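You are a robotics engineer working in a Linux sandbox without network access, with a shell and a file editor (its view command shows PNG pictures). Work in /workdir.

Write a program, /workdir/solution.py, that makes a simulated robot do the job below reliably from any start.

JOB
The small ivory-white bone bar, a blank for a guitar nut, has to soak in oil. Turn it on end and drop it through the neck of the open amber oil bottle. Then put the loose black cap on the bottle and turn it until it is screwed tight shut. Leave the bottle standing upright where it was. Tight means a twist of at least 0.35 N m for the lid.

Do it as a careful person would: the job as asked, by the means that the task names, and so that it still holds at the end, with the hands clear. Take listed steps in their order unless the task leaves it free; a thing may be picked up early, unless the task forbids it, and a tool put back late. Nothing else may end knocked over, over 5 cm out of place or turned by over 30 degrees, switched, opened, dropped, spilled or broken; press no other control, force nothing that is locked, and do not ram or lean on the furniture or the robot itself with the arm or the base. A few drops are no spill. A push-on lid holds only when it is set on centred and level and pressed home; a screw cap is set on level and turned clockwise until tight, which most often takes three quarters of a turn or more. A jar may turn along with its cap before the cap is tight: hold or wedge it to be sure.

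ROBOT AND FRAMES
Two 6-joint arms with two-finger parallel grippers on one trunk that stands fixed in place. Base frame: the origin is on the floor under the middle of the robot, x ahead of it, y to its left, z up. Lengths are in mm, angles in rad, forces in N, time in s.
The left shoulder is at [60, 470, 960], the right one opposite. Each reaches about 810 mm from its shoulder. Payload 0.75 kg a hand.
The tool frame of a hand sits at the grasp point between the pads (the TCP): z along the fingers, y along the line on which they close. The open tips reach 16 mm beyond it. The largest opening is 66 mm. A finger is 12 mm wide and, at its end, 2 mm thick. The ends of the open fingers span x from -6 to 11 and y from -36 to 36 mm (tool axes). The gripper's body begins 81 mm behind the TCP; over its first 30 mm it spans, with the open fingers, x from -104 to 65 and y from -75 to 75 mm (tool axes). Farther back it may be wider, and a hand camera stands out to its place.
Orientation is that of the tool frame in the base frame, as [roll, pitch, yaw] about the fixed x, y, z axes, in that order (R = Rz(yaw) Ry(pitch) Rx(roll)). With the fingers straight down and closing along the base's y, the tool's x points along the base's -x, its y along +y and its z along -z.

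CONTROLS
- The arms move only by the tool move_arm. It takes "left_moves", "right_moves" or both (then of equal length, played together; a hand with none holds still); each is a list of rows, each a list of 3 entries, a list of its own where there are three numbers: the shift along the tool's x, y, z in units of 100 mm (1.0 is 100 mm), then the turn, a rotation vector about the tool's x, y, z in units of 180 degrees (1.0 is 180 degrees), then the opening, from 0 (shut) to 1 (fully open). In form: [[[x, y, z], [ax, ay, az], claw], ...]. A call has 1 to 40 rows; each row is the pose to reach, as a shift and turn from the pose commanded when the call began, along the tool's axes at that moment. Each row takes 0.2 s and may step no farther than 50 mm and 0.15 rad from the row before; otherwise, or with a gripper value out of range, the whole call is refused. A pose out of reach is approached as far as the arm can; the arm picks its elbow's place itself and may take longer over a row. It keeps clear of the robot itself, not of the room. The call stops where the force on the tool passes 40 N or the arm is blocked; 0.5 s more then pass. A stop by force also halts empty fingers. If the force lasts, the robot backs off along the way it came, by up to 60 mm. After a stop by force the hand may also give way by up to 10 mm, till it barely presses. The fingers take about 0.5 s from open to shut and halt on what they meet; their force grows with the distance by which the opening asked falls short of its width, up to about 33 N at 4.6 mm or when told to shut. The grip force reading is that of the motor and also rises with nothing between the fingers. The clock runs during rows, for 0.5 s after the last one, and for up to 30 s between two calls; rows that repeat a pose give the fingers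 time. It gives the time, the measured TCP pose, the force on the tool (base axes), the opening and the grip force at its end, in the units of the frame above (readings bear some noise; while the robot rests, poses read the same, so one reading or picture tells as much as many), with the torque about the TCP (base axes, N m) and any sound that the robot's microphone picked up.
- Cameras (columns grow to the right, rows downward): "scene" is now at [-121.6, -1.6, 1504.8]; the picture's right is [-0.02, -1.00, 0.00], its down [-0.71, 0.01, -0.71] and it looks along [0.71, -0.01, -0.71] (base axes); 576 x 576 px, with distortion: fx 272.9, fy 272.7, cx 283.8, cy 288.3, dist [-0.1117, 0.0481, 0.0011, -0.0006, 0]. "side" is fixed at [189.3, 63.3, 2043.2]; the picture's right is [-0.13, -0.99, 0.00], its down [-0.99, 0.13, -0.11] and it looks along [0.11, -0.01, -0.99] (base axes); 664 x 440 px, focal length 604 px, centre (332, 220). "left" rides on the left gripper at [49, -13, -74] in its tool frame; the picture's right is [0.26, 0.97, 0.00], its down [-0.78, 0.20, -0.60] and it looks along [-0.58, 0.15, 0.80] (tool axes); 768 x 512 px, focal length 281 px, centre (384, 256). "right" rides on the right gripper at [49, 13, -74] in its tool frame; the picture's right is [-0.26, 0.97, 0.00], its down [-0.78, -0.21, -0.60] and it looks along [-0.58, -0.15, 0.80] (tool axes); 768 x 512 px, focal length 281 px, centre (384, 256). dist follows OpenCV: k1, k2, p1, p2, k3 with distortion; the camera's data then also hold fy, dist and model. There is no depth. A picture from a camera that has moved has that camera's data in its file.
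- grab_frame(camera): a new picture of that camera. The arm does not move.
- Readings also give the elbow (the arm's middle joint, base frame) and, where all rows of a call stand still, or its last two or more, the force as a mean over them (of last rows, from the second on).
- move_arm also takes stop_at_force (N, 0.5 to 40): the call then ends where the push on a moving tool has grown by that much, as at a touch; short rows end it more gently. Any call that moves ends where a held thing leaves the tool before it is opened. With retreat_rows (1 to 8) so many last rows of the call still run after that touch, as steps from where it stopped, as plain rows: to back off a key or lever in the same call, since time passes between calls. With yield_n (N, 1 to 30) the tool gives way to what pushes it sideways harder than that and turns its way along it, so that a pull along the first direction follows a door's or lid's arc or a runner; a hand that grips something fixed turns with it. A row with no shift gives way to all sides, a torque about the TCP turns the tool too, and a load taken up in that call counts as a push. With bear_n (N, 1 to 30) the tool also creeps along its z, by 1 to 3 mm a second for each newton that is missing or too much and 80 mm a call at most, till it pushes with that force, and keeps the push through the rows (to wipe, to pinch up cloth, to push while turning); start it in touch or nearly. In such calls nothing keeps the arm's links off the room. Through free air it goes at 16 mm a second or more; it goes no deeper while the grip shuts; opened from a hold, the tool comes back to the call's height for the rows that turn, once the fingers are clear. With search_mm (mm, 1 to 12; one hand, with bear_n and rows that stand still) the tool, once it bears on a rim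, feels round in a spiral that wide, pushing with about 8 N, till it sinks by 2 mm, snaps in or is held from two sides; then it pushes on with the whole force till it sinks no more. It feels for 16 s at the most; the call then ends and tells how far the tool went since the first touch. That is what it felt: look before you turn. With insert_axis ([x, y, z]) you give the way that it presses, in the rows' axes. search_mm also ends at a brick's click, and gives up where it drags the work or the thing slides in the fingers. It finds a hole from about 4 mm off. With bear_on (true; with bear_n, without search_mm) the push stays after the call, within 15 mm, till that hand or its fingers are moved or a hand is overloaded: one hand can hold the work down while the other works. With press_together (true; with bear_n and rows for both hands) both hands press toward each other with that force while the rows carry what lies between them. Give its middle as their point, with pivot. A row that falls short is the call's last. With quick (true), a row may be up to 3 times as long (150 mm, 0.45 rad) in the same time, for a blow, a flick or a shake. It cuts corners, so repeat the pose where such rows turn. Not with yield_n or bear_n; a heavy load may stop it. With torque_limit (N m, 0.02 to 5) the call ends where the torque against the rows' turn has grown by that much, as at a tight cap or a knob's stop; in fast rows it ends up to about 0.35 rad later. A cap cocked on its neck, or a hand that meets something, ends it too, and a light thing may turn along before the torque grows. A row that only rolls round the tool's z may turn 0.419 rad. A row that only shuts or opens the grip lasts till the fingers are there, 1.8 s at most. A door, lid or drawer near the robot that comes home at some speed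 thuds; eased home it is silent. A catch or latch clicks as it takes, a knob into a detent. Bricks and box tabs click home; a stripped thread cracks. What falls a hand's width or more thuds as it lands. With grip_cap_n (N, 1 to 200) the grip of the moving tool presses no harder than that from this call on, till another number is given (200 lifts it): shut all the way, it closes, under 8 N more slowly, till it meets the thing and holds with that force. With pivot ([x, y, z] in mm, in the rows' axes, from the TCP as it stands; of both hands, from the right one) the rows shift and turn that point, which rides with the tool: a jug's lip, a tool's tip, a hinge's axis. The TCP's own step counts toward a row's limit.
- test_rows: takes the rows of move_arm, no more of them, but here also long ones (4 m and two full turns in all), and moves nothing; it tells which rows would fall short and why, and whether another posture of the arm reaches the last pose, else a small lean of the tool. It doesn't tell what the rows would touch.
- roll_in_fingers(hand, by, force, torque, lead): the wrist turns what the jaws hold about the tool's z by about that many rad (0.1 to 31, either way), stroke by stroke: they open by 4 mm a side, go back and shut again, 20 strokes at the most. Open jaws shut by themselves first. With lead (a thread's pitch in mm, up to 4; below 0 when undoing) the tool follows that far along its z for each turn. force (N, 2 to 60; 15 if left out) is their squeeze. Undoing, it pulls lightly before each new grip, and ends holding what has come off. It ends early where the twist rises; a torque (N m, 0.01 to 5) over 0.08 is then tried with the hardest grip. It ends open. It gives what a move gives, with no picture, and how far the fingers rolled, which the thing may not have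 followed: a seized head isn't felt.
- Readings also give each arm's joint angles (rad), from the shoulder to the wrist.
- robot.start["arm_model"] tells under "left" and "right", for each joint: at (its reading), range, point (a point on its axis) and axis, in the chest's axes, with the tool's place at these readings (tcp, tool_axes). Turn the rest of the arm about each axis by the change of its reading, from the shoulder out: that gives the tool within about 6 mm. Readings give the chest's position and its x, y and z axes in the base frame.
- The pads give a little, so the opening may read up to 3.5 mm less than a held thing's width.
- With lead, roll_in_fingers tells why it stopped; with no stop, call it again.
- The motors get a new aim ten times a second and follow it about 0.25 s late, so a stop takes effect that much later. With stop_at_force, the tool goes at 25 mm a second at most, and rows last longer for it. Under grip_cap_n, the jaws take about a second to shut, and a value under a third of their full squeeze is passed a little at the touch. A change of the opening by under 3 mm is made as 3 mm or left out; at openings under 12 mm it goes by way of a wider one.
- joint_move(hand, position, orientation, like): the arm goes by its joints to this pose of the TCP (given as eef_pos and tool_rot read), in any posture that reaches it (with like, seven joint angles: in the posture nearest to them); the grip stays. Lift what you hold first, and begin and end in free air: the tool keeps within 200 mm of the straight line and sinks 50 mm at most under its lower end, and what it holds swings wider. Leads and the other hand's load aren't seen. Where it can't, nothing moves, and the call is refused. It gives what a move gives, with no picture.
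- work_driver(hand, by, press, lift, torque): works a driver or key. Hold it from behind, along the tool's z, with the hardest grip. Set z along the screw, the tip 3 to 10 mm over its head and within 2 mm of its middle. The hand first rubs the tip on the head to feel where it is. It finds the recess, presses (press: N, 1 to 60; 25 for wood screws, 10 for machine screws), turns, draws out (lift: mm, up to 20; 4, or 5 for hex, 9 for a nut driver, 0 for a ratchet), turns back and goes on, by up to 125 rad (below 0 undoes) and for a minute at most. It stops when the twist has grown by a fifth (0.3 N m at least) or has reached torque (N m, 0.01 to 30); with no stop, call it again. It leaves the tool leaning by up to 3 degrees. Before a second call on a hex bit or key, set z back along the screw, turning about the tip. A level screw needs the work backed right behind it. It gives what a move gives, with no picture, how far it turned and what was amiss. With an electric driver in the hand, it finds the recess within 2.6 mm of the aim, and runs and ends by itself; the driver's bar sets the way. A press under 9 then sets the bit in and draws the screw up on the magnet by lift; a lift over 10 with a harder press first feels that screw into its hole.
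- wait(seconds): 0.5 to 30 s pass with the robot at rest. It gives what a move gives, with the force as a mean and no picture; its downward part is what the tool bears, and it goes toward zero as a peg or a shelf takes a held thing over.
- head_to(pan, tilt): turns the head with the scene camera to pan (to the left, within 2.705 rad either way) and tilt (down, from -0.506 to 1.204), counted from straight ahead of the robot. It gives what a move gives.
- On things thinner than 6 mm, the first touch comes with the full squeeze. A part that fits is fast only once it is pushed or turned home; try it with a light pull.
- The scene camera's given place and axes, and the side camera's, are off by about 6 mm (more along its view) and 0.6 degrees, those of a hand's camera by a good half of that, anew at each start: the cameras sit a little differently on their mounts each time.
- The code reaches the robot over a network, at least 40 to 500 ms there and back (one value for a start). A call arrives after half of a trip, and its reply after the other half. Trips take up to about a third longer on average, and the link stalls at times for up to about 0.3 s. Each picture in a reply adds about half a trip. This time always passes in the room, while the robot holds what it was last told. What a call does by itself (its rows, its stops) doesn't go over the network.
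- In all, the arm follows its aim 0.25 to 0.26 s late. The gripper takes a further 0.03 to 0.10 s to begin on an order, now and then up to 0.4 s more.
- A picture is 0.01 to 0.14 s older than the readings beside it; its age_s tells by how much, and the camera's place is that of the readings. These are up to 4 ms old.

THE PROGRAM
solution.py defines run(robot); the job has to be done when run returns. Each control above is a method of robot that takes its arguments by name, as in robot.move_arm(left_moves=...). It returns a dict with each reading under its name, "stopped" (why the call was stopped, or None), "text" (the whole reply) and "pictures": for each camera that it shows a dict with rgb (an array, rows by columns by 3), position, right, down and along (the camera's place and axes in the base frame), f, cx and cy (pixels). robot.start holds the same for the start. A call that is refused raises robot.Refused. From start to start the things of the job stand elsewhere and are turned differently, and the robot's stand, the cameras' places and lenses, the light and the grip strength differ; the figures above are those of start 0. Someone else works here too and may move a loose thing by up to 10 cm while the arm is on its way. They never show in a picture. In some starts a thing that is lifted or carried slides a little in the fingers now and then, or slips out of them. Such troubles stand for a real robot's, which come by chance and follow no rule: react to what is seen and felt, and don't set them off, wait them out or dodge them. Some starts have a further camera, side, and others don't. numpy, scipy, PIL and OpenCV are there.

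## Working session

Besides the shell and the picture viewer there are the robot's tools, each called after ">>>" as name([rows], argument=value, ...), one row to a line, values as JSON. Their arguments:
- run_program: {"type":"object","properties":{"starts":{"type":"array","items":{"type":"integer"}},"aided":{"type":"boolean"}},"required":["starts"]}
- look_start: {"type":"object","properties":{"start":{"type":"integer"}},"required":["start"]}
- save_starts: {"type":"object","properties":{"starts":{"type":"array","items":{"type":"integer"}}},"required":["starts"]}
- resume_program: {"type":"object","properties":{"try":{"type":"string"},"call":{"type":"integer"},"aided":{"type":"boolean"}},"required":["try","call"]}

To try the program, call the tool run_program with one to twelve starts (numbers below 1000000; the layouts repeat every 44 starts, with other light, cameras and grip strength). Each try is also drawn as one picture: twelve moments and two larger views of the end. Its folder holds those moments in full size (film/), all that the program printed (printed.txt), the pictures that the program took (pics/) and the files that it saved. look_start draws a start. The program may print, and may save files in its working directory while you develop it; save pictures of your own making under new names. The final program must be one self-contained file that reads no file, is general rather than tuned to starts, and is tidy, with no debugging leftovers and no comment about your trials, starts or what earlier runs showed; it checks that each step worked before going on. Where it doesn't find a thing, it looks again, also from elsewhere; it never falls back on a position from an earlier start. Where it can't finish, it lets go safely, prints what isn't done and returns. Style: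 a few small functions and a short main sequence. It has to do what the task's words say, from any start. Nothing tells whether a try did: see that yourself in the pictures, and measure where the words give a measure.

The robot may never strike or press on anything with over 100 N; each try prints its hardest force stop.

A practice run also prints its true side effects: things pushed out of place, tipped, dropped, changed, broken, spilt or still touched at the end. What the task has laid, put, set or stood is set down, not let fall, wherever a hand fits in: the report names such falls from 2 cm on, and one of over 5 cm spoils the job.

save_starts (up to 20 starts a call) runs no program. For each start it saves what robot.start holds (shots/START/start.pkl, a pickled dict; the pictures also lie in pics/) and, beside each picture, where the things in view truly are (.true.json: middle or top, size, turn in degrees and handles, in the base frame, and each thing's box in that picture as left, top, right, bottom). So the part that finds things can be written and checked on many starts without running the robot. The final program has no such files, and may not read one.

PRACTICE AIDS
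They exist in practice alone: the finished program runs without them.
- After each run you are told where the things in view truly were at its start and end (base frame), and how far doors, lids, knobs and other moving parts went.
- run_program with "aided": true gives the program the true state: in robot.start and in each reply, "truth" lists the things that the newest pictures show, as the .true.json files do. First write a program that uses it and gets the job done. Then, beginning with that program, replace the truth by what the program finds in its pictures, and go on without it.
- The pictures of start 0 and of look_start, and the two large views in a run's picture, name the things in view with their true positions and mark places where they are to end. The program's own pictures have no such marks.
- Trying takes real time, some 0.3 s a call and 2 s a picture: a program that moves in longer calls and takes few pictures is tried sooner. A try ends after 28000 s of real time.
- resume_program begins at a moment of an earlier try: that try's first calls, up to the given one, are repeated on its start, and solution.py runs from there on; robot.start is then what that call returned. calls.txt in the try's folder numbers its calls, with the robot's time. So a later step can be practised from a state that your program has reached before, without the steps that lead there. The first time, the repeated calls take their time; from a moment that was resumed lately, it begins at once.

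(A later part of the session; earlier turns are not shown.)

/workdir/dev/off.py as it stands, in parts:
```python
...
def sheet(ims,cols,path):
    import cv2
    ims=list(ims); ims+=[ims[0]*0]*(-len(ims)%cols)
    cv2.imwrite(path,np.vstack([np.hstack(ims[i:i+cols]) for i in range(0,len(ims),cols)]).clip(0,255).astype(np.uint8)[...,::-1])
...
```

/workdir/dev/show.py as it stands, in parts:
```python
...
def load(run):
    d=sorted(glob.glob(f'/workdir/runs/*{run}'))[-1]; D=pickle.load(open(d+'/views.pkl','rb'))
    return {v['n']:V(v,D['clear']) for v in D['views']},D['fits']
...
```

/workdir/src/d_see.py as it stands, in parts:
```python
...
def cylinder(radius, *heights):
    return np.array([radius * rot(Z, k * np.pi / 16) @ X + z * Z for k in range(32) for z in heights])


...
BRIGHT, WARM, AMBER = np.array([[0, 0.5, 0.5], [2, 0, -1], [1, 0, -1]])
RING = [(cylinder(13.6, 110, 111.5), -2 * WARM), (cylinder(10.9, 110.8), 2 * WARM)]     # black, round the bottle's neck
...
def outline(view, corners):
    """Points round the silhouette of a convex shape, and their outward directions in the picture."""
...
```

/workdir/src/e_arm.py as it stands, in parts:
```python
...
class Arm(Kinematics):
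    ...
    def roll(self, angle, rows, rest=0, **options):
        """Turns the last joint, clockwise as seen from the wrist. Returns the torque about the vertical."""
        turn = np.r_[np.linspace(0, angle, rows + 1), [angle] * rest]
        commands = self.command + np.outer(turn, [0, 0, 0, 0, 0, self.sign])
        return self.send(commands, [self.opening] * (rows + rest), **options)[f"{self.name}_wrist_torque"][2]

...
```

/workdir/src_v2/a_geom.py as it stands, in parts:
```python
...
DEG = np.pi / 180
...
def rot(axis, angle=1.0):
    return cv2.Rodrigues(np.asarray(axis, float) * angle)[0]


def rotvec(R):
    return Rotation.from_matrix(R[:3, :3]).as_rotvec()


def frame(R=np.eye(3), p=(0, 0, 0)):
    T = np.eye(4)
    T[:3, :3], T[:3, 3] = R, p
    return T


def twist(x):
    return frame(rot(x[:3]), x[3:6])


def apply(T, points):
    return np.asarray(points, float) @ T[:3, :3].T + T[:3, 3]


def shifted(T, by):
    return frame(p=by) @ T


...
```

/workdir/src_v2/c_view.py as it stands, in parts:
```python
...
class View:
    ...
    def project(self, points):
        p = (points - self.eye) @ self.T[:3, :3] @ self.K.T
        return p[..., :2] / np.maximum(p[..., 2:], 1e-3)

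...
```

```bash
cd /workdir; cat dev/shim.py dev/show.py dev/ed.py; cat t6.py t9.py sum.sh ctx.sh tl.sh; ls dev; nproc; free -g
```

```text
# ---- dev shim
import pickle, os, time, traceback
np.set_printoptions(precision=1, suppress=True, linewidth=220)
START = int(os.getcwd().split('start')[-1]); TR = open('trace.txt', 'w'); VIEWS = []; FITS = []
def tr(*a): print(*a, file=TR, flush=True)
class Rec:
    def __init__(s, robot): s.r = robot; s.start = robot.start; s.Refused = robot.Refused; s.n = 0; s.last = robot.start
    def __getattr__(s, n):
        def f(**k):
            o = getattr(s.r, n)(**k); s.n += 1
            if 'left_eef_pos' in o: s.last = o
            if n == 'grab_frame' and o.get('truth'):
                t = o['truth']; t = t['things'] if isinstance(t, dict) else t
                tr('   truth #%d' % s.n, *['%s %s y%s t%s' % (x['name'].split()[-1], x['centre'], x.get('yaw'), x.get('tilt')) for x in t if x['name'] in ('lid', 'bone nut blank', 'fretboard oil bottle')])
            if n not in ('move_arm', 'wait', 'grab_frame', 'joint_move') or o.get('stopped') or 'sound' in o['text'].lower() or any(x in k for x in ('bear_n', 'torque_limit')):
                tr('  #%d' % s.n, n, {a: b for a, b in k.items() if 'moves' not in a and a not in ('like', 'position', 'orientation')}, '|', ' '.join(l for l in o['text'].split('\n') if not l.startswith(('left_', 'right_', 'chest', 'head', 'time_s')))[:500])
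            return o
        return f
def _wrap(cls, name, fmt):
    old = getattr(cls, name)
    def new(s, *a, **k):
        n0 = s.robot.n
        try: return old(s, *a, **k)
        finally: tr('#%d(%d) %.0fs' % (s.robot.n, s.robot.n - n0, s.robot.last['time_s']), s.name[0], name, fmt(s, *a, **k))
    setattr(cls, name, new)
def _F(s): return 'F%s' % np.array(s.robot.last[s.name + '_wrist_force']).round()
_wrap(Arm, 'glide', lambda s, T, *a, **k: '%s err %s %.1fdeg wd%.0f %s' % (T[:3, 3], s.pose[:3, 3] - T[:3, 3], norm(rotvec(inv(T) @ s.pose)) / DEG, s.stretch(T), _F(s)))
_wrap(Arm, 'grip', lambda s, o, **k: '%s -> %s %sN' % (o, s.width, s.robot.last[s.name + '_gripper_force']))
_wrap(Arm, 'travel', lambda s, q: '%s q%s err %s' % (s.pose[:3, 3].round(), q, s.pose[:3, 3] - s.true_pose(q)[:3, 3]))
_send = Arm.send; SENDS = []
def _sd(s, commands, openings, **k):
    q = s.q
    try: return _send(s, commands, openings, **k)
    finally: SENDS.append((s.robot.n, s.name, q, np.array(commands), s.q, s.width))
Arm.send = _sd
_look = Arm.look
def _l(s):
    v = _look(s); v.n = s.robot.n; v.tool = s.pose; VIEWS.append(v); return v
Arm.look = _l
_settle = settle
def settle(views, parts, pose, freedoms):
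    P, sc = _settle(views, parts, pose, freedoms)
    if len(views) < 12 and (len(views) > 2 or freedoms is not IN_FINGERS or sc < 0):
        tr('   settle', [v.n for v in views], 'parts', len(parts), len(parts[0][0]), P[:3, 3], 'moved', P[:3, 3] - pose[:3, 3], '%.1fdeg' % (norm(rotvec(inv(pose) @ P)) / DEG), 'score %.2f' % sc)
    if len(views) < 12:
        FITS.append(([v.n for v in views], parts, pose, P, freedoms, sc))
    return P, sc
_survey = Cell.survey
def _s(s):
    f = '/workdir/cache/%d.pkl' % START
    if CACHE and os.path.exists(f):
        xs, clear, s.bench, poses = pickle.load(open(f, 'rb'))
        for a, x, c in zip(s.arms, xs, clear): a.set_errors(x); a.clear = c
        next(s.swings)
        for t, p in zip(s.things, poses): t.pose = p
    else:
        _survey(s); tr('cal med %.2f' % calibrate.med)
        pickle.dump((calibrate.x.reshape(2, -1), [a.clear for a in s.arms], s.bench, [t.pose for t in s.things]), open(f, 'wb'))
    for t in s.things: tr(t.name, None if t.pose is None else t.pose[:3, 3])
    s.n_survey = len(VIEWS); global CELL; CELL = s
Cell.survey = _s
_run = run
def run(robot):
    t0 = time.time()
    try: _run(Rec(robot))
    finally:
        tr('real %.0f' % (time.time() - t0))
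        out = [dict(n=v.n, name=v.arm.name, rgb=v.rgb.astype(np.uint8), T=v.T, K=v.K, tool=v.tool, q=v.q, read=v.read) for v in VIEWS]
        pickle.dump(dict(views=out, fits=FITS, sends=SENDS, clear={v.arm.name: v.arm.clear for v in VIEWS}), open('views.pkl', 'wb'))
"""show.py run cols size n[:z]... : views with fits (blue start, red fit); n:z crops round the fits/tool"""
from off import *
import cv2,glob
g=load_src('a','b','c','d'); globals().update({k:v for k,v in g.items() if k[0]!='_'})
class V:
    project=View.project
    def __init__(s,d,clear=None):
        s.__dict__.update(d); s.eye=s.T[:3,3]; s.colour=np.log(cv2.GaussianBlur(s.rgb.astype(np.float32),(0,0),.6)+20); s.level=s.colour[...,1:].mean(2)
        s.arm=type('A',(),dict(clear=clear[s.name] if clear else None,name=s.name))
def load(run):
    d=sorted(glob.glob(f'/workdir/runs/*{run}'))[-1]; D=pickle.load(open(d+'/views.pkl','rb'))
    return {v['n']:V(v,D['clear']) for v in D['views']},D['fits']
if __name__=='__main__':
    views,fits=load(sys.argv[1]); size=int(sys.argv[3]); ims=[]; c=None
    for a in sys.argv[4:]:
        n,*z=a.split(':'); v=views[int(n)]; big=cv2.resize(v.rgb,None,fx=4,fy=4,interpolation=cv2.INTER_CUBIC)
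        for ns,parts,P0,P1,F,sc in fits:
            if v.n in ns:
                c=apply(P1,parts[-1][0].mean(0))
                for P,col in ((P0,(0,80,255)),(P1,(255,0,0))):
                    for pts,_ in parts:
                        for u in (v.project(outline(v,apply(P,pts))[0][::2])+.5)*4-.5: cv2.circle(big,tuple(np.clip(u,-1e4,1e4).round().astype(int).tolist()),1 if z else 3,col,-1)
        if z:
            if len(z)>1: c=np.array(eval(z[1]),float) if z[1]!='t' else apply(v.tool,12*Z)
            u=(v.project(c)+.5)*4; k=float(z[0])*281*4/((c-v.eye)@v.T[:3,2])*2/size
            im=cv2.warpAffine(big,np.array([[k,0,u[0]-k*size/2],[0,k,u[1]-k*size/2]]),(size,size),flags=cv2.WARP_INVERSE_MAP|cv2.INTER_LINEAR)
        else:
            im=np.zeros((size,size,3),np.uint8); im[:size*2//3]=cv2.resize(big,(size,size*2//3),interpolation=cv2.INTER_AREA)
        cv2.putText(im,f'{v.n}{v.name[0]}',(2,14),0,.5,(0,255,0)); ims.append(im)
    sheet(ims,int(sys.argv[2]),'/workdir/pics/m.png')
def sub(f,a,b,n=1):
    f='/workdir/'+f; s=open(f).read(); assert s.count(a)>=1,(f,a); s=s.replace(a,b) if n==0 else s.replace(a,b,n); open(f,'w').write(s)
def span(f,a,b,new):
    f='/workdir/'+f; s=open(f).read(); i=s.index(a); j=s.index(b,i) if b else len(s); open(f,'w').write(s[:i]+new+s[j:])
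import sys; sys.path.insert(0,'dev')
from show import *
for run in ('022_start20','021_start20','021_start1','021_start2','021_start12'):
    views,fits=load(run); ns=[]
    for f in fits:
        if len(f[4])==1 and (f[2][2,3]>1036 or f[2][2,3]<990):
            v=views[f[0][0]]; P0=f[2]; out=[]; ns.append(f'{v.n}:25')
            pivot=v.tool@frame(p=10*Z); foot=inv(pivot)@P0
            for k,m in dict(W=[-2*WARM],U=[None],WU=[-2*WARM,None]).items():
                parts=[(apply(foot,cylinder(14,0,16)),mix) for mix in m]
                P,sc=settle([v],parts,pivot,IN_FINGERS); D=inv(P0)@P@foot
                out.append(f'{k} {apply(D,8*Z)[::2].round(1)-[0,8]} {rotvec(D)[1]/DEG:.0f}d {sc:.2f}/{contrast(v,parts,pivot[None],1.8)[0]:.2f}')
            print(v.n,int(P0[2,3]),*out)
import sys; sys.path.insert(0,'dev')
from show import *
for run in sys.argv[1:]:
    v,fits=load(run); seen=[]
    for f in fits:
        if len(f[0])<3:
            k='H' if f[4].shape==(3,6) and f[4][0,1] else {64:'ring',96:'sh',8:'barH',4:'bar'}.get(len(f[1][0][0]),'?')+str(len(f[1]))
            s=f"{','.join(str(n)+v[n].arm.name[0] for n in f[0])}{k}"
            if s not in [x[0] for x in seen]: seen.append((s,f[5]))
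    print(run,' '.join(f'{a}:{b*100:.0f}' for a,b in seen))
#!/bin/bash
for s in "$@"; do echo -n "== $s: "; /workdir/tl.sh $s . | grep -E "^(cal med|FAILED|PECK|BAR AT|TWISTS|carried|pick|in hand|stroke|real)|leaves|sound|Sound" | sed 's/^stroke \(....\).*/s\1/; s/^PECK /P/; s/^in hand /H/; s/^\(.\{130\}\).*/\1/' | tr '\n' '|'; echo; done
#!/bin/bash
# ctx.sh start n: n lines before each failure
W=190 /workdir/tl.sh $1 . | grep -v joint_move | sed 's/ y[-0-9]* t/ t/g; s/ 900. \]/]/; s/0.0deg //' | grep -B$2 FAILED
#!/bin/bash
# tl.sh start 'from-regex' ['to-regex']: compact trace
to='$'; [ -n "$3" ] && to="/$3/"
W=${W:-600} /workdir/last.sh 3000 $1 | sed -n "/$2/,${to}p" | sed 's/\.0\b//g; s/  */ /g; s/\[ /[/g; s/parts [0-9]* [0-9]* //'
base.py
e1.py
e2.py
e3.py
e4.py
ed.py
fitarm.py
fric.py
kin.py
mont.py
off.py
sfm.py
shim.py
show.py
t_cal.py
x1.py
2
               total        used        free      shared  buff/cache   available
Mem:               3           0           3           0           0           3
Swap:              0           0           0
```

```bash
cd /workdir; ./sum.sh 4 18 23 28 29 | cut -c1-220; ls runs/026_start4 runs/026_start4/pics | head -30; du -sh runs; df -h . | tail -1
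```

```text
== 4: cal med 0.41|carried [2.8 0. 0.9] 45.8|pick bar left pitch 42|H[-0.9 -0.7] -1d 0.64|P[1. -0. -8.]|P[0. -0. -13.]|H[0.5 -5.9] 0d 0.80|BAR AT [-0.1 -0.4 -19.1]|pick cap left pitch 48|H[-6. 4.8] 47d 0.85|P[-1. 1. 3.]|
== 18: cal med 0.36|carried [1.9 -1.5 1.3] 46.8|pick bar left pitch 34|FAILED the bottle is no longer where it was|pick bar left pitch 34|H[-24.1 0.6] 29d 0.56|P[1. -0. -7.]|P[1. -0. -12.]|H[-31.1 17.1] 45d 0.51|BAR AT [
== 23: cal med 0.39|carried [1.1 -0. 4.9] 46.2|pick bar left pitch 34|H[-0.8 -4. ] 0d 0.83|P[0. -1. -13.]|P[-0. -0. -16.]|H[0.2 -5.2] -1d 0.75|BAR AT [-0.2 0. -21.4]|pick cap right pitch 24|H[-1.2 1. ] 3d 0.93|P[-1. 0. -
== 28: cal med 0.35|FAILED the bottle is no longer where it was|FAILED the bottle is no longer where it was|carried [-1.1 -2.1 0.9] 45.8|pick bar right pitch 18|FAILED the bar is no longer where it was|FAILED the bottle 
== 29: cal med 0.31|carried [-0.2 1.1 3.6] 46.3|pick bar right pitch 42|H[-0.3 -4.6] 0d 0.86|P[1. -1. -11.]|P[0. -0. -16.]|H[-0.5 7.6] -1d 0.67|BAR AT [0.5 -0.3 -8.3]|pick cap right pitch 16|H[-1.2 1.3] 11d 0.83|P[-0. 1.
runs/026_start4:
calls.txt
film
film.png
pics
printed.txt
solution.py
trace.txt
views.pkl

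runs/026_start4/pics:
000_left.json
000_left.png
000_right.json
000_right.png
000_scene.json
000_scene.png
000_side.json
000_side.png
005_left.json
005_left.png
008_left.json
008_left.png
012_left.json
012_left.png
017_left.json
017_left.png
022_left.json
022_left.png
026_left.json
2.1G	runs
/dev/vda        252G  3.9G   78G   5% /
```

```bash
cd /workdir; python3 t9.py 026_start4 026_start18 026_start23 026_start28 026_start29 024_start1 024_start2 024_start12 022_start20 022_start12; for s in 18 28; do ./sum.sh $s; done; cat dev/off.py
```

```text
026_start4 87rring2:77 94rring3:34 119lbar1:97 137r,139lring2:86 137r,139lH:63 146rH:78 159lring1:78 176r,178lring2:95 176r,178lH:77 189r,191lring2:91 189r,191lH:81 205r,207lring2:95 205r,207lH:65 221r,223lring2:90 221r,223lH:67 237r,239lring2:95 237r,239lH:81 257rring1:94 264rring2:42 274lring1:72 313rring1:82 320rring2:41 343rring1:86
026_start18 87rring2:77 93rring3:40 119lbar1:95 137r,139lring2:49 141r,143lring2:30 207lbar1:95 223r,225lring2:63 223r,225lH:50 231rH:47 295lbar1:8 297lbar1:8 308rring2:58 314rring3:18 364rring2:55 370rring3:16 420rring2:56 426rring3:17
026_start23 88lring2:79 95lring3:76 115lbar1:94 133r,135lring2:87 133r,135lH:82 142rH:75 156rring1:96 172l,174rring2:85 172l,174rH:93 187lring1:94 194lring2:39 205rring1:53 245lring1:85 252lring2:40 274lring1:81
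026_start28 87lring2:76 94lring3:22 148lring2:73 156lring3:24 207lring2:67 213lring3:29 240rbar1:10 242rbar1:8 254lring2:70 259lring3:26 311lring2:76 318lring3:29 340lring2:71
026_start29 83lring2:79 90lring3:62 115rbar1:91 131l,133rring2:93 131l,133rH:86 140lH:64 154rring1:94 172l,174rring2:92 172l,174rH:82 187lring1:67 193lring2:47 204rring1:57 248lring1:57 254lring2:42 276lring1:76
024_start1 6lring2:74 11lring3:68 32lbar1:99 90lbar1:99 108rring2:91 108rH:83 114rring2:89 114rH:84 117rH:83 182lbar1:99 199rring2:91 199rH:84 205rring2:91 205rH:83 208rH:78 222rring1:97 237lring2:95 239rring2:71 237l,239rH:88 256lring1:96 262lring2:55 273rring1:50 314lring1:87 320lring2:50 341lring1:94
024_start2 6lring2:72 12lring3:71 33lbar1:100 50rring2:83 50rH:78 56rring2:84 56rH:79 59rH:72 73rring1:89 91lring2:73 93rring2:86 91l,93rH:78 106lring2:67 108rring2:86 106l,108rH:73 127lring1:44 134lring2:47 145rring1:42 185lring1:40 191lring2:39 214lring1:92
024_start12 5lring2:76 12lring3:65 72lring2:76 80lring3:64 99lbar1:99 116rring2:89 116rH:82 119rring2:89 119rH:78 122rH:70 136rring1:97 154lring2:81 156rring2:86 154l,156rH:87 176lring1:62 182lring2:40 191rring1:41 235lring1:62 241lring2:48 263lring1:90
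022_start20 8lring2:78 13lsh1:41 38rbar1:94 94rbar1:7 96rbar1:7 148rbar1:96 165lring2:81 165lH:77 171lring2:83 171lH:78 174lH:62 188rring1:96 196rring1:67 202rring2:96 202rring1:45 208rring1:45 214rring1:48 218rring1:56 230lring1:91 236lsh1:35 245rring1:63 283lring1:85 288lsh1:59 344lring1:82 350lsh1:42 371lring1:82
022_start12 8lring2:75 16lsh1:18 69lring2:75 75lsh1:18 127lring2:76 135lsh1:21 185lring2:76 192lsh1:20
== 18: cal med 0.36|carried [1.9 -1.5 1.3] 46.8|pick bar left pitch 34|FAILED the bottle is no longer where it was|pick bar left pitch 34|H[-24.1 0.6] 29d 0.56|P[1. -0. -7.]|P[1. -0. -12.]|H[-31.1 17.1] 45d 0.51|BAR AT [31.1 -8. 4.8]|FAILED the bar is not inside the neck|pick bar left pitch 34|FAILED the bar is no longer where it was|FAILED the bottle is no longer where it was|FAILED the bottle is no longer where it was|FAILED the bottle is no longer where it was|real 804|
== 28: cal med 0.35|FAILED the bottle is no longer where it was|FAILED the bottle is no longer where it was|carried [-1.1 -2.1 0.9] 45.8|pick bar right pitch 18|FAILED the bar is no longer where it was|FAILED the bottle is no longer where it was|carried [0.5 0.9 5.7] 45.8|real 1291|
import pickle, sys, time, os, numpy as np
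np.set_printoptions(precision=1,suppress=True,linewidth=200)
def load_src(*parts):
    import glob
    g={}
    exec(compile(''.join(open(f).read() for f in sorted(glob.glob('/workdir/src/*.py')) if not parts or os.path.basename(f)[0] in parts),'src','exec'),g); return g
def load_views(g,d):
    L=pickle.load(open(d+'/log.pkl','rb')); st=L[0][2]
    arms={h:g['Kinematics'](st,h) for h in ('left','right')}; V=[]
    for n,k,o in L:
        if 'left_eef_pos' in o: last=o
        if n=='grab_frame' and k['camera'] in arms:
            h=k['camera']; q=np.array(last[h+'_joint angles'])[g['JOINTS']]; v=g['View'](arms[h],q,o['pictures'][h]); v.last=last; V.append(v)
    return arms,V,L
def calibrated(g,d):
    arms,V,L=load_views(g,d)
    if not os.path.exists(d+'/cal.pkl'):
        spots,n=g['calibrate'](list(arms.values()),V[:22]); print(d,n,len(spots),g['calibrate'].med); pickle.dump((g['calibrate'].x.reshape(2,-1),spots),open(d+'/cal.pkl','wb'))
    xs,calibrated.spots=pickle.load(open(d+'/cal.pkl','rb'))
    for a,x in zip(arms.values(),xs):
        a.set_errors(x)
        if any(v.arm is a for v in V): a.clear=g['shrunk'](np.any([v.pale for v in V[:22] if v.arm is a],0),2)
    for v in V: v.update()
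    return arms,V,L
def truth(start):
    import json,glob
    out={}
    for f in glob.glob(f'/workdir/shots/{start%44}/pics/*.true.json'):
        for t in json.load(open(f))['things']: out[t['name']]=t
    return {k:np.r_[out[n]['centre'],out[n]['yaw']] for k,n in (('bar','bone nut blank'),('bottle','fretboard oil bottle'),('cap','lid')) if n in out}
def sheet(ims,cols,path):
    import cv2
    ims=list(ims); ims+=[ims[0]*0]*(-len(ims)%cols)
    cv2.imwrite(path,np.vstack([np.hstack(ims[i:i+cols]) for i in range(0,len(ims),cols)]).clip(0,255).astype(np.uint8)[...,::-1])
def crop(v,p,r,size=160):
    import cv2
    c=v.project(np.array(p,float)); k=r*281/max(1,(p-v.eye)@v.T[:3,2])*2/size
    return cv2.warpAffine(v.rgb,np.array([[k,0,c[0]-k*size/2],[0,k,c[1]-k*size/2]]),(size,size),flags=cv2.WARP_INVERSE_MAP|cv2.INTER_CUBIC)
```

```bash
cd /workdir; python3 dev/show.py 026_start18 4 300 87 93 223 225 223:45 225:45 308:45 314 && cp pics/m.png pics/m1.png; python3 dev/show.py 026_start28 4 300 87 94 148 156 207 213 311 318
```

```text
(no output)
```

View /workdir/pics/m1.png

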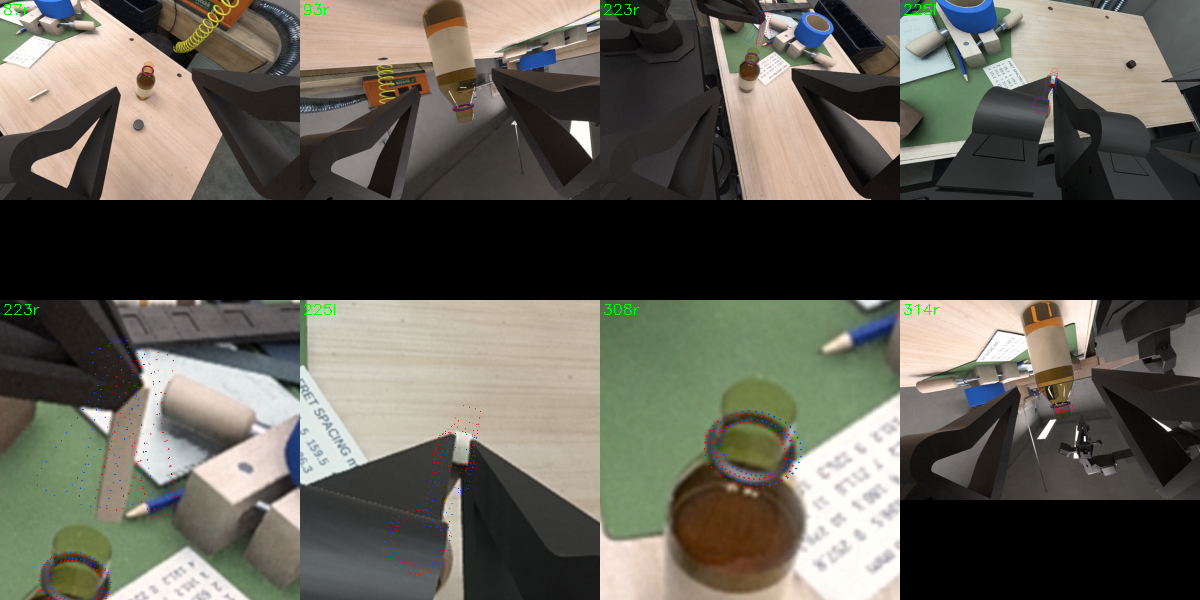

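View /workdir/pics/m.png

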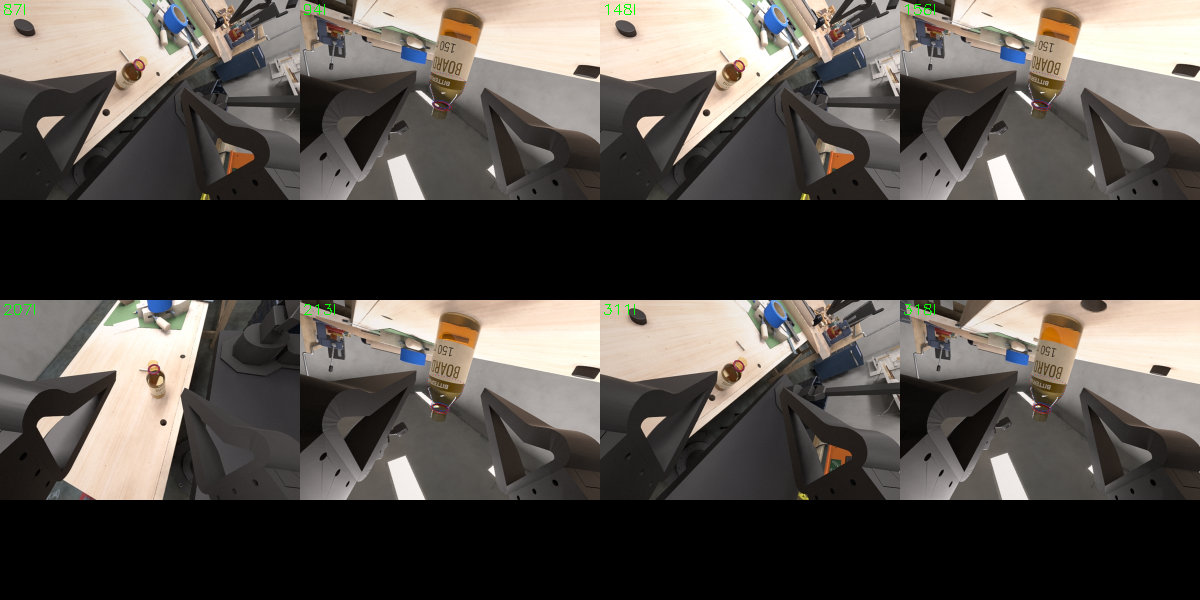

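```bash
cd /workdir; cp -r src src_v3; cat > ev1.py <<'E'
import sys; sys.path.insert(0,'dev')
from show import *
import itertools
RUNS='026_start4 026_start18 026_start23 026_start28 026_start29 024_start1 024_start2 024_start12 022_start20 022_start12 021_start1 021_start2 021_start12 021_start20'.split()
def contrast(view, parts, poses, gap):
    scores, moves = [], poses @ inv(poses[0])
    if not hasattr(view,'img'): view.img=np.where(view.arm.clear[...,None], view.colour, np.nan).astype(np.float32)
    for corners, tone in parts:
        points, out = outline(view, apply(poses[0], corners))
        pixels = view.project(points @ moves[:, :3, :3].transpose(0, 2, 1) + moves[:, None, :3, 3])
        def at(off): return cv2.remap(view.img, np.clip(pixels+gap*off,-9,9999).astype(np.float32), None, cv2.INTER_LINEAR, borderValue=[np.nan]*3)
        side=out[:,::-1]*[1,-1]
        scores.append(np.nan_to_num(np.tanh(tone(at(-out)-at(out), at(side)-at(-side)))).mean(1))
    return np.mean(scores, 0)
def settle(views, parts, pose, freedoms):
    for reach, scale, gap in ((5, 1.7, 2.5), (2, 1, 2), (3, 0.4, 1.5), (2, 0.15, 1.2)):
        steps = itertools.product(sorted(range(-reach, reach + 1), key=abs), repeat=len(freedoms))
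        poses = pose @ np.array([twist(step @ freedoms * scale) for step in steps])
        pose = poses[sum(contrast(view, parts, poses, gap) for view in views).argmax()]
    scores = sorted(contrast(view, parts, pose[None], 1.8)[0] for view in views)
    return pose, np.mean(scores[-1 - len(scores) // 8:])
if __name__=='__main__':
    o,i=RING[0][0],RING[1][0]
    M=dict(W=[(o,lambda r,a:-2*r@WARM),(i,lambda r,a:2*r@WARM)],
           mx=[(o,lambda r,a:-4*r.min(-1)),(i,lambda r,a:4*r.max(-1))],
           RG=[(o,lambda r,a:-4*r[...,:2].min(-1)),(i,lambda r,a:4*r[...,:2].max(-1))],
           RGB=[(o,lambda r,a:-2*(2*r[...,:2]-r[...,2:]).min(-1)),(i,lambda r,a:2*(2*r[...,:2]-r[...,2:]).max(-1))],
           mxa=[(o,lambda r,a:-4*r.min(-1)-3*np.abs(a).max(-1)),(i,lambda r,a:4*r.max(-1)-3*np.abs(a).max(-1))])
    rng=np.random.default_rng(0); S={k:[] for k in M}; N={k:[] for k in M}; D={k:[] for k in M}
    for run in RUNS:
        views,fits=load(run)
        for ns,parts,P0,P1,F,sc in fits:
            if len(parts)==2 and len(parts[0][0])==64 and len(F)==2 and len(ns)<3 and P1[2,3]==900 and parts[0][0][0,0]<13.7:
                v=views[ns[0]]; offs=[rot(Z,rng.uniform(0,7))@X*rng.uniform(25,70) for _ in range(4)]
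                for k,m in M.items():
                    P,s=settle([v],m,P0,F); S[k].append(s); D[k].append(norm(P[:3,3]-P1[:3,3]))
                    N[k]+=[settle([v],m,shifted(P1,d),F)[1] for d in offs]
    for k in M: print(k,len(S[k]),'pos',(100*np.sort(S[k])[:8]).round(),'med %.2f'%np.median(S[k]),'neg',(100*np.sort(N[k])[-6:]).round(),'d',np.sort(D[k])[-5:],np.median(D[k]).round(2))
E
time python3 ev1.py
```

```text
W 72 pos [55. 56. 58. 62. 63. 64. 67. 67.] med 0.82 neg [23. 23. 25. 25. 26. 28.] d [0.6 0.7 1.  1.3 2.3] 0.0
mx 72 pos [44. 45. 48. 59. 63. 64. 65. 67.] med 0.78 neg [49. 50. 50. 51. 52. 53.] d [1.7 1.8 2.7 6.3 7.4] 0.58
RG 72 pos [48. 59. 62. 62. 62. 63. 65. 67.] med 0.78 neg [36. 38. 39. 39. 40. 44.] d [1.6 1.7 1.7 1.8 2.7] 0.52
RGB 72 pos [68. 69. 70. 71. 72. 72. 74. 74.] med 0.83 neg [29. 30. 30. 34. 37. 40.] d [0.7 0.8 1.  1.5 2.4] 0.1
mxa 72 pos [32. 33. 35. 35. 39. 44. 46. 47.] med 0.65 neg [29. 31. 31. 32. 32. 33.] d [1.6 1.7 1.7 1.7 2.7] 0.43
real	0m31.400s
user	0m29.682s
sys	0m1.783s
```

```bash
cd /workdir; cat > ev2.py <<'E'
from ev1 import *
body=np.r_[cylinder(23.8,1,80),cylinder(11.5,108)]; base=cylinder(23.8,1,16)
n=lambda r:norm(r,axis=-1)
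M=dict(any=[(body,lambda r,a:3*n(r))],anya=[(body,lambda r,a:4*(n(r)-n(a)))],anya8=[(body,lambda r,a:8*(n(r)-2*n(a)))],amb=[(body,lambda r,a:4*r@AMBER)],amb8=[(body,lambda r,a:8*r@AMBER)],
  bamb=[(body,lambda r,a:4*r@AMBER),(base,lambda r,a:3*r@AMBER)],base=[(base,lambda r,a:3*r@AMBER)])
rng=np.random.default_rng(0); S={k:[] for k in M}; N={k:[] for k in M}; D={k:[] for k in M}
for run in RUNS:
    views,fits=load(run)
    for ns,parts,P0,P1,F,sc in fits:
        if len(parts[-1][0])==96:
            v=views[ns[0]]; offs=[rot(Z,rng.uniform(0,7))@X*rng.uniform(25,70) for _ in range(4)]
            for k,m in M.items():
                P,s=settle([v],m,P0,F); S[k].append(s); D[k].append(apply(inv(v.tool),P[:3,3])-apply(inv(v.tool),P0[:3,3]))
                N[k]+=[settle([v],m,shifted(P1,d),F)[1] for d in offs]
for k in M: d=np.array(D[k]); print(k,len(S[k]),'pos',(100*np.sort(S[k])[:6]).round(),'med %.2f'%np.median(S[k]),'neg',(100*np.sort(N[k])[-6:]).round(),'y',np.percentile(d[:,1],[0,10,50,90,100]),'z',np.percentile(d[:,2],[0,10,50,90,100]))
E
time python3 ev2.py
```

```text
any 46 pos [34. 66. 66. 67. 67. 68.] med 0.74 neg [61. 62. 63. 67. 67. 67.] y [-2.  -1.7 -0.4  0.5  2.3] z [-3.4 -2.   0.4  6.9  8.1]
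anya 46 pos [32. 55. 55. 57. 59. 60.] med 0.67 neg [45. 48. 49. 50. 51. 60.] y [-2.  -1.7 -0.4  0.3  1. ] z [-3.8 -2.4 -0.   7.6  8.6]
anya8 46 pos [25. 50. 51. 52. 53. 54.] med 0.63 neg [34. 34. 41. 46. 46. 47.] y [-2.  -1.5 -0.5  0.7  1.7] z [-3.7 -2.6  0.2  6.1  8.6]
amb 46 pos [23. 35. 40. 40. 40. 41.] med 0.49 neg [40. 41. 44. 44. 46. 46.] y [-2.2 -1.4 -0.3  0.7  1.1] z [-3.  -1.2  1.9  8.3  9.8]
amb8 46 pos [28. 44. 51. 53. 54. 55.] med 0.66 neg [53. 54. 57. 57. 62. 63.] y [-2.4 -1.6 -0.3  0.6  1. ] z [-3.5 -1.8  2.   8.2  9.3]
bamb 46 pos [12. 24. 29. 29. 31. 31.] med 0.43 neg [40. 40. 40. 41. 50. 51.] y [-2.4 -1.6 -0.3  0.8  1.3] z [-2.  -0.2  2.5  8.1 10.1]
base 46 pos [ 0. 19. 24. 25. 26. 28.] med 0.39 neg [39. 43. 51. 51. 65. 72.] y [-2.  -1.4  0.1  1.3  4.1] z [-2.2 -0.3  3.8  8.6 12.3]
real	0m23.928s
user	0m22.669s
sys	0m1.291s
```

```bash
cd /workdir; cat > ev3.py <<'E'
from ev1 import *
body=np.r_[cylinder(23.8,1,80),cylinder(11.5,108)]
n=lambda r:norm(r,axis=-1)
m=[(body,lambda r,a:8*(n(r)-2*n(a)))]
for run in RUNS:
    views,fits=load(run)
    for ns,parts,P0,P1,F,sc in fits:
        if len(parts[-1][0])==96:
            v=views[ns[0]]; P,s=settle([v],m,P0,F)
            if s<.52: print(run,ns,s)
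E
python3 ev3.py; cat > ev4.py <<'E'
from ev1 import *
n=lambda r:norm(r,axis=-1)
M=dict(old=lambda r,a:4*np.abs(r[...,1:].mean(-1)),any=lambda r,a:3*n(r),a4=lambda r,a:4*(n(r)-n(a)),a8=lambda r,a:8*(n(r)-2*n(a)))
for run in RUNS:
    views,fits=load(run); done=set()
    for ns,parts,P0,P1,F,sc in fits:
        if F.shape==(3,6) and F[0,1] and len(parts[0][0])==8 and ns[0] not in done:
            done.add(ns[0]); v=views[ns[0]]; out=[]; c=parts[0][0]; foot=c[::2].mean(0)
            for k,t in M.items():
                P,s=max((settle([v],[(c,t)],P0@frame(rot(Y,a)),F) for a in (0,-.45,.45)),key=lambda x:x[1])
                d=apply(P,foot)-apply(P0,foot)
                out.append('%s %.1f %.1f %2.0fd %.2f |'%(k,d[:2]@np.cross(P0[:3,1],Z)[:2],d[2],rotvec(inv(P0)@P)[1]/DEG,s))
            print(run[1:3]+run[9:],ns[0],*out)
E
python3 ev4.py
```

```text
022_start20 [13] 0.5023654
021_start1 [352] 0.25161257
021_start12 [13] 0.512617
264 137 old -0.7 -1.1 -2d 0.66 | any -0.7 -0.9 -2d 0.76 | a4 -0.8 -1.1 -1d 0.54 | a8 -0.9 -1.1 -1d 0.40 |
264 146 old 0.4 -5.9  0d 0.79 | any 0.5 -0.3  0d 0.84 | a4 0.4 -0.7 -0d 0.62 | a8 0.0 -5.2  1d 0.30 |
2618 223 old -22.3 13.7 47d 0.63 | any -22.3 13.7 47d 0.67 | a4 -21.9 13.9 45d 0.47 | a8 -5.8 -5.1  3d 0.35 |
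2618 231 old -31.1 17.1 45d 0.51 | any 18.4 2.8 -25d 0.60 | a4 22.5 -7.8 -23d 0.50 | a8 19.1 3.3 -27d 0.49 |
2623 133 old -0.6 -4.1 -0d 0.83 | any -0.5 -4.6 -1d 0.86 | a4 -0.3 -4.7 -2d 0.76 | a8 -0.4 -4.7 -1d 0.63 |
2623 142 old 0.2 -5.2 -1d 0.74 | any 0.2 0.6 -1d 0.83 | a4 0.0 -4.0 -1d 0.59 | a8 0.1 0.4 -2d 0.41 |
2629 131 old -0.2 -4.3 -0d 0.87 | any -0.3 -4.2 -0d 0.88 | a4 0.1 -3.7 -0d 0.80 | a8 -0.2 -3.8 -1d 0.70 |
2629 140 old -0.5 7.6 -1d 0.67 | any 1.3 -12.0 -4d 0.71 | a4 0.0 1.4 -2d 0.54 | a8 -0.0 0.8 -2d 0.36 |
241 108 old 0.0 1.6  1d 0.84 | any 0.1 1.6  1d 0.86 | a4 0.0 1.3  1d 0.75 | a8 -0.1 1.0  0d 0.70 |
241 114 old 0.0 -0.1 -0d 0.84 | any -0.1 -0.2 -0d 0.87 | a4 0.1 -0.4 -0d 0.75 | a8 -0.2 -0.4  0d 0.65 |
241 117 old -0.1 -3.9 -1d 0.83 | any -0.1 -3.8 -1d 0.87 | a4 -0.0 -0.6 -0d 0.67 | a8 0.2 -2.8 -1d 0.59 |
241 199 old -6.0 0.1  8d 0.84 | any -5.9 -0.1  8d 0.87 | a4 -6.1 -0.1  8d 0.75 | a8 -6.1 -0.8  7d 0.69 |
241 205 old -0.1 -0.0 -0d 0.84 | any -0.2 -0.3 -0d 0.87 | a4 0.2 0.1 -1d 0.74 | a8 -0.2 -0.3 -1d 0.67 |
241 208 old -0.3 -0.3  0d 0.78 | any -0.2 -0.5 -0d 0.86 | a4 -0.3 -0.7  0d 0.63 | a8 -0.1 -1.1 -0d 0.35 |
242 50 old -0.4 0.7  0d 0.79 | any -0.3 0.8  0d 0.82 | a4 -0.5 -0.0  0d 0.73 | a8 -0.5 -0.1  0d 0.70 |
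242 56 old 0.2 0.0  0d 0.79 | any 0.2 -0.1  1d 0.84 | a4 0.3 -0.4 -0d 0.70 | a8 0.4 -0.4 -0d 0.63 |
242 59 old 0.1 2.1 -0d 0.72 | any 0.0 -0.8 -0d 0.82 | a4 0.0 1.6 -1d 0.53 | a8 -1.1 -4.8  2d 0.37 |
2412 116 old -2.3 -0.1  2d 0.82 | any -2.2 -0.1  2d 0.86 | a4 -1.9 1.1  1d 0.64 | a8 -1.4 -0.3  0d 0.60 |
2412 119 old 0.4 -0.3 -1d 0.78 | any 0.4 -0.3 -1d 0.84 | a4 0.3 -0.2 -1d 0.70 | a8 0.3 -0.6  0d 0.55 |
2412 122 old -0.1 1.1  0d 0.71 | any -0.1 1.0  1d 0.82 | a4 -0.4 -4.8  1d 0.52 | a8 -0.4 -4.7  0d 0.21 |
2220 165 old 0.9 -2.1  0d 0.77 | any 1.0 -2.2  0d 0.83 | a4 0.9 -2.3  1d 0.68 | a8 1.2 -2.4  0d 0.67 |
2220 171 old 0.6 0.7  0d 0.78 | any 0.7 0.6  0d 0.85 | a4 0.5 0.5  1d 0.73 | a8 0.6 0.6  1d 0.62 |
2220 174 old -0.2 -1.1  3d 0.62 | any 0.5 -6.8  2d 0.76 | a4 0.3 -1.8  1d 0.50 | a8 0.0 -1.2  2d 0.31 |
211 126 old -3.5 -1.6  2d 0.83 | any -3.3 -1.6  2d 0.86 | a4 -3.2 -1.4  1d 0.72 | a8 -3.3 -1.7  1d 0.66 |
211 132 old -0.0 2.7 -0d 0.81 | any -0.0 2.7 -0d 0.85 | a4 0.2 0.2 -1d 0.68 | a8 0.0 2.6 -1d 0.62 |
211 138 old 0.4 -0.0 -0d 0.82 | any 0.4 0.2 -0d 0.85 | a4 0.2 0.3 -1d 0.70 | a8 0.2 0.2 -1d 0.64 |
211 141 old -0.5 -2.1  0d 0.79 | any -0.5 -2.1  0d 0.85 | a4 -0.5 -3.1 -0d 0.57 | a8 -0.1 -2.9 -0d 0.43 |
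212 126 old -1.3 0.7  1d 0.85 | any -1.2 0.7  1d 0.88 | a4 -1.1 0.8  1d 0.74 | a8 -1.2 0.5  1d 0.63 |
212 132 old 0.4 0.4  0d 0.83 | any 0.5 0.4  0d 0.87 | a4 0.5 0.5 -0d 0.74 | a8 0.9 -0.0 -2d 0.64 |
212 135 old -0.3 -2.1 -0d 0.76 | any -0.3 -2.1 -0d 0.86 | a4 -0.4 -2.1 -0d 0.50 | a8 0.4 -2.1 -2d 0.28 |
2112 52 old -6.2 -3.1  4d 0.79 | any -6.3 -3.6  4d 0.82 | a4 -6.6 -7.4  5d 0.62 | a8 -6.6 -3.8  5d 0.50 |
2112 56 old 0.1 2.0 -0d 0.77 | any 0.1 2.0 -0d 0.81 | a4 0.5 6.8 -1d 0.62 | a8 0.8 3.8 -1d 0.51 |
2112 59 old 1.2 -5.4 -0d 0.68 | any 1.1 -5.3  0d 0.78 | a4 0.4 -5.2  2d 0.42 | a8 12.3 -7.9 -10d 0.18 |
2120 53 old 1.9 -8.9 -1d 0.77 | any 1.9 -8.9 -1d 0.82 | a4 1.9 -9.1 -1d 0.72 | a8 1.5 -9.0 -1d 0.63 |
2120 59 old -0.1 2.6  0d 0.75 | any -0.0 2.3  0d 0.82 | a4 -0.0 2.3  1d 0.71 | a8 0.0 2.3  1d 0.63 |
2120 62 old -0.3 -0.3  3d 0.67 | any 3.7 -13.6 -5d 0.76 | a4 0.2 -0.5  2d 0.47 | a8 -5.2 -1.5 -7d 0.23 |
```

```bash
cd /workdir; cat >> ev1.py <<'E'
def tile(v,c,r,draw=(),size=240,label=''):
    u=v.project(c); k=r*281/((c-v.eye)@v.T[:3,2])*2/size
    im=cv2.warpAffine(v.rgb,np.array([[k,0,u[0]-k*size/2],[0,k,u[1]-k*size/2]]),(size,size),flags=cv2.WARP_INVERSE_MAP|cv2.INTER_CUBIC)
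    for pts,col in draw:
        for p in (v.project(outline(v,pts)[0][::2])-u)/k+size/2: cv2.circle(im,tuple(np.clip(p,-1e4,1e4).round().astype(int).tolist()),1,col,-1)
    cv2.putText(im,label,(2,14),0,.45,(0,255,0)); return im
E
cat > ev5.py <<'E'
from ev1 import *
ims=[]
for run in RUNS:
    views,fits=load(run); done=set()
    for ns,parts,P0,P1,F,sc in fits:
        if F.shape==(3,6) and F[0,1] and len(parts[0][0])==8 and ns[0] not in done and (run[2]=='6' or (run[9:],ns[0]) in (('1',199),('12',52),('20',53),('20',62))):
            done.add(ns[0]); v=views[ns[0]]; c=apply(P0,parts[0][0])
            ims.append(tile(v,c.mean(0),38,[(c,(255,0,0))],label=f'{run[1:3]} {run[9:]} {ns[0]}'))
sheet(ims,4,'pics/m.png')
E
python3 ev5.py;  python3 dev/show.py 021_start1 1 400 352; cp pics/m.png pics/m1.png; python3 ev5.py
```

```text
(no output)
```

View /workdir/pics/m.png

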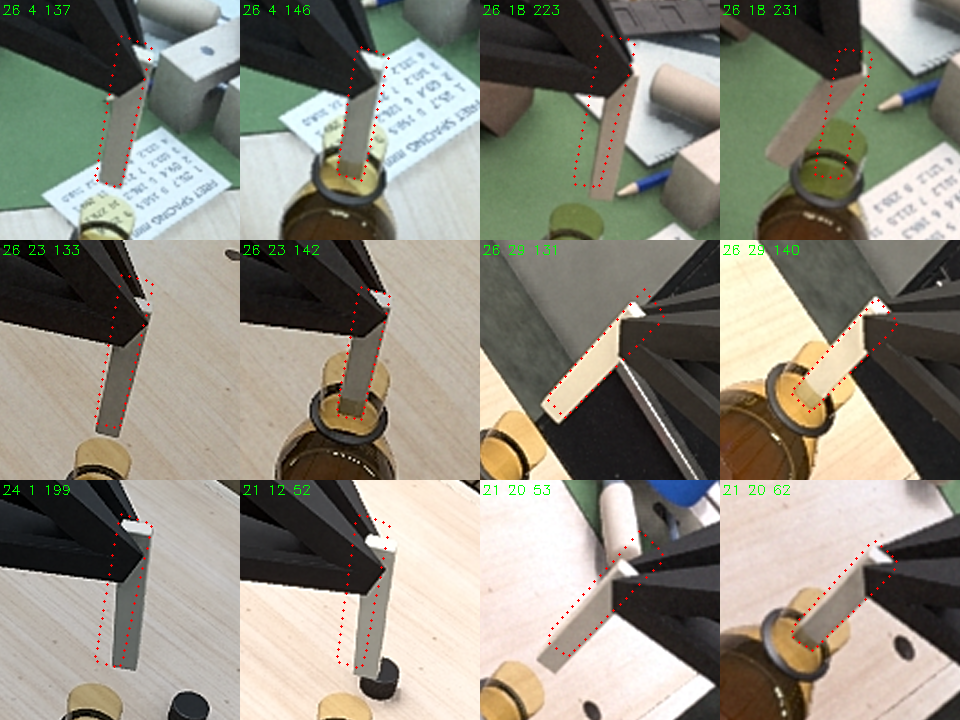

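View /workdir/pics/m1.png

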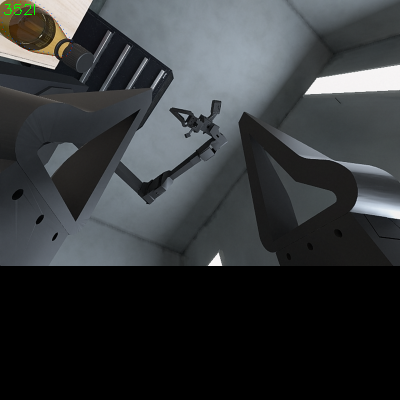

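```bash
cd /workdir; python3 - <<'E'
s=open('ev1.py').read()
s=s.replace("""        side=out[:,::-1]*[1,-1]
        scores.append(np.nan_to_num(np.tanh(tone(at(-out)-at(out), at(side)-at(-side)))).mean(1))""","""        scores.append(np.nan_to_num(np.tanh(tone(at(-out),at(out)))).mean(1))""")
open('ev1.py','w').write(s)
E
cat > ev4.py <<'E'
from ev1 import *
import warnings; warnings.simplefilter('ignore')
n=lambda r:norm(r,axis=-1)
def med(k,w=1):
    def f(i,o):
        u=np.median(np.nan_to_num(i),axis=1,keepdims=True); return k*(n(o-u)-w*n(i-u))
    return f
def loc(k,w):
    def f(i,o): return k*(n(o-i)-w*n(i-np.roll(i,2,1)))
    return f
M=dict(m6=(med(6),44),m6s=(med(6),28),m10s=(med(10),28),l=(loc(6,2),28))
if __name__=='__main__':
  for run in RUNS:
    views,fits=load(run); done=set()
    for ns,parts,P0,P1,F,sc in fits:
        if F.shape==(3,6) and F[0,1] and len(parts[0][0])==8 and ns[0] not in done:
            done.add(ns[0]); v=views[ns[0]]; out=[]; c=parts[0][0]; foot=c[::2].mean(0)
            for k,(t,L) in M.items():
                cc=c.copy(); cc[1::2]=c[::2]+(c[1::2]-c[::2])*L/44
                P,s=max((settle([v],[(cc,t)],P0@frame(rot(Y,a)),F) for a in (0,-.45,.45)),key=lambda x:x[1])
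                d=apply(P,foot)-apply(P0,foot)
                neg=settle([v],[(cc,t)],shifted(P0,np.cross(P0[:3,1],Z)*-np.sign(np.cross(P0[:3,1],Z)@P0[:3,2])*-32),F)[1]
                out.append('%.1f %.1f %2.0fd %.0f/%.0f |'%(d[:2]@np.cross(P0[:3,1],Z)[:2],d[2],rotvec(inv(P0)@P)[1]/DEG,100*s,100*neg))
            if run[2]=='6' or len(done) in(1,3): print(run[1:3]+run[9:],ns[0],*out)
E
time python3 ev4.py
```

```text
264 137 -1.5 -0.5 -0d 63/41 | -0.8 0.9 -4d 78/56 | -1.1 1.2 -3d 86/63 | -1.3 -0.3  0d 70/33 |
264 146 1.1 8.2 -2d 70/24 | 0.5 4.9 -1d 78/55 | 0.6 5.7  2d 82/30 | 0.4 -0.3  1d 72/35 |
2618 223 -7.3 -10.3  4d 72/53 | -7.1 -5.1  4d 76/54 | -7.2 -4.2  4d 84/64 | -7.4 -0.5  7d 63/21 |
2618 231 -18.5 0.5 17d 51/44 | 19.4 3.6 -28d 59/62 | 19.3 3.7 -27d 71/69 | 18.7 3.6 -27d 55/42 |
2623 133 -0.1 -3.7 -2d 76/8 | -0.9 -3.2  1d 95/17 | -0.9 -3.2  1d 96/14 | -0.7 -3.7 -0d 94/5 |
2623 142 -0.4 1.3  2d 66/24 | 0.0 7.5 -2d 82/33 | 0.2 7.5 -2d 85/34 | 0.0 0.8 -1d 81/10 |
2629 131 0.2 -4.1 -2d 84/18 | -0.9 -2.4  3d 92/35 | 0.2 -2.6  1d 92/42 | -0.5 -2.6  2d 90/-9 |
2629 140 -0.2 1.8 -1d 72/20 | -0.5 3.0  0d 82/38 | -0.7 3.1  1d 91/38 | -0.7 2.4  1d 63/25 |
241 108 0.4 -1.2 -1d 77/17 | -0.6 0.9  3d 92/24 | -0.7 0.9  3d 95/28 | -0.0 2.5  1d 75/6 |
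241 117 0.0 -3.0 -1d 69/30 | 0.4 -1.4 -1d 90/43 | 0.4 -1.6 -0d 92/46 | -0.2 -2.9  0d 71/17 |
242 50 0.0 1.2 -1d 85/18 | -0.4 1.2  1d 96/23 | -0.9 1.3  3d 96/26 | -0.8 0.8  1d 81/5 |
242 59 0.1 3.5  0d 73/28 | -0.2 2.2  1d 81/30 | 0.3 1.9  1d 81/34 | -0.2 3.4  1d 67/15 |
2412 116 -2.7 0.3  3d 79/15 | -3.2 -0.1  6d 92/23 | -3.2 -0.1  6d 93/25 | -2.2 1.0  3d 74/7 |
2412 122 -0.3 7.2  0d 64/36 | -1.1 4.4  4d 71/41 | -0.2 13.1 -1d 77/47 | -0.3 8.0  1d 73/13 |
2220 165 1.3 -1.6 -2d 80/30 | 0.7 -2.8  1d 87/21 | 1.5 -2.4  1d 89/28 | 1.2 -2.1 -1d 78/10 |
2220 174 0.8 8.1  2d 57/23 | 1.2 4.7 -1d 66/29 | 0.9 11.6  1d 72/32 | 0.2 -1.3  0d 57/3 |
211 126 -4.0 -3.7  2d 76/14 | -3.1 -1.9 -0d 93/19 | -4.4 -2.6  5d 93/23 | -3.1 -0.4  1d 72/0 |
211 138 0.6 -3.8 -2d 77/15 | 0.4 -0.7 -2d 91/20 | 0.6 -0.7 -2d 91/23 | 0.3 0.7 -0d 71/5 |
212 126 -0.6 -1.6 -0d 70/19 | -1.8 0.3  3d 93/25 | -1.6 0.3  3d 94/29 | -0.9 1.4  0d 70/1 |
212 135 -0.1 -5.0 -1d 55/28 | -0.9 -2.9  2d 66/27 | -0.0 3.4 -3d 74/32 | -0.2 9.3 -1d 61/19 |
2112 52 -6.6 -6.3  4d 80/16 | -6.6 -3.9  4d 92/21 | -5.9 -3.8  2d 94/25 | -6.2 -2.7  4d 72/9 |
2112 59 1.2 6.1  0d 70/28 | 2.2 4.4 -5d 76/40 | 2.5 4.1 -6d 79/45 | 1.2 6.9  1d 73/13 |
2120 53 2.0 -8.9 -2d 77/16 | 2.3 -9.0 -0d 89/18 | 2.3 -9.0 -0d 91/21 | 2.2 -8.7 -2d 77/11 |
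2120 62 1.0 2.7  2d 62/20 | 2.4 2.5 -5d 79/29 | 2.4 2.5 -5d 85/26 | 0.4 -0.4  0d 61/16 |
real	1m19.048s
user	1m4.607s
sys	0m2.322s
```

```bash
cd /workdir; cat > ev5.py <<'E'
from ev1 import *
ims=[]
for run in RUNS:
    views,fits=load(run); done=set()
    for ns,parts,P0,P1,F,sc in fits:
        if F.shape==(3,6) and F[0,1] and len(parts[0][0])==64 and not done and len(ns)==2:
            done.add(ns[0]); c=apply(P0,parts[0][0])
            for n in ns: ims.append(tile(views[n],c.mean(0),30,[(c,(255,0,0))],label=f'{run[1:3]} {run[9:]} {n}'))
sheet(ims,4,'pics/m.png')
E
python3 ev5.py
```

```text
(no output)
```

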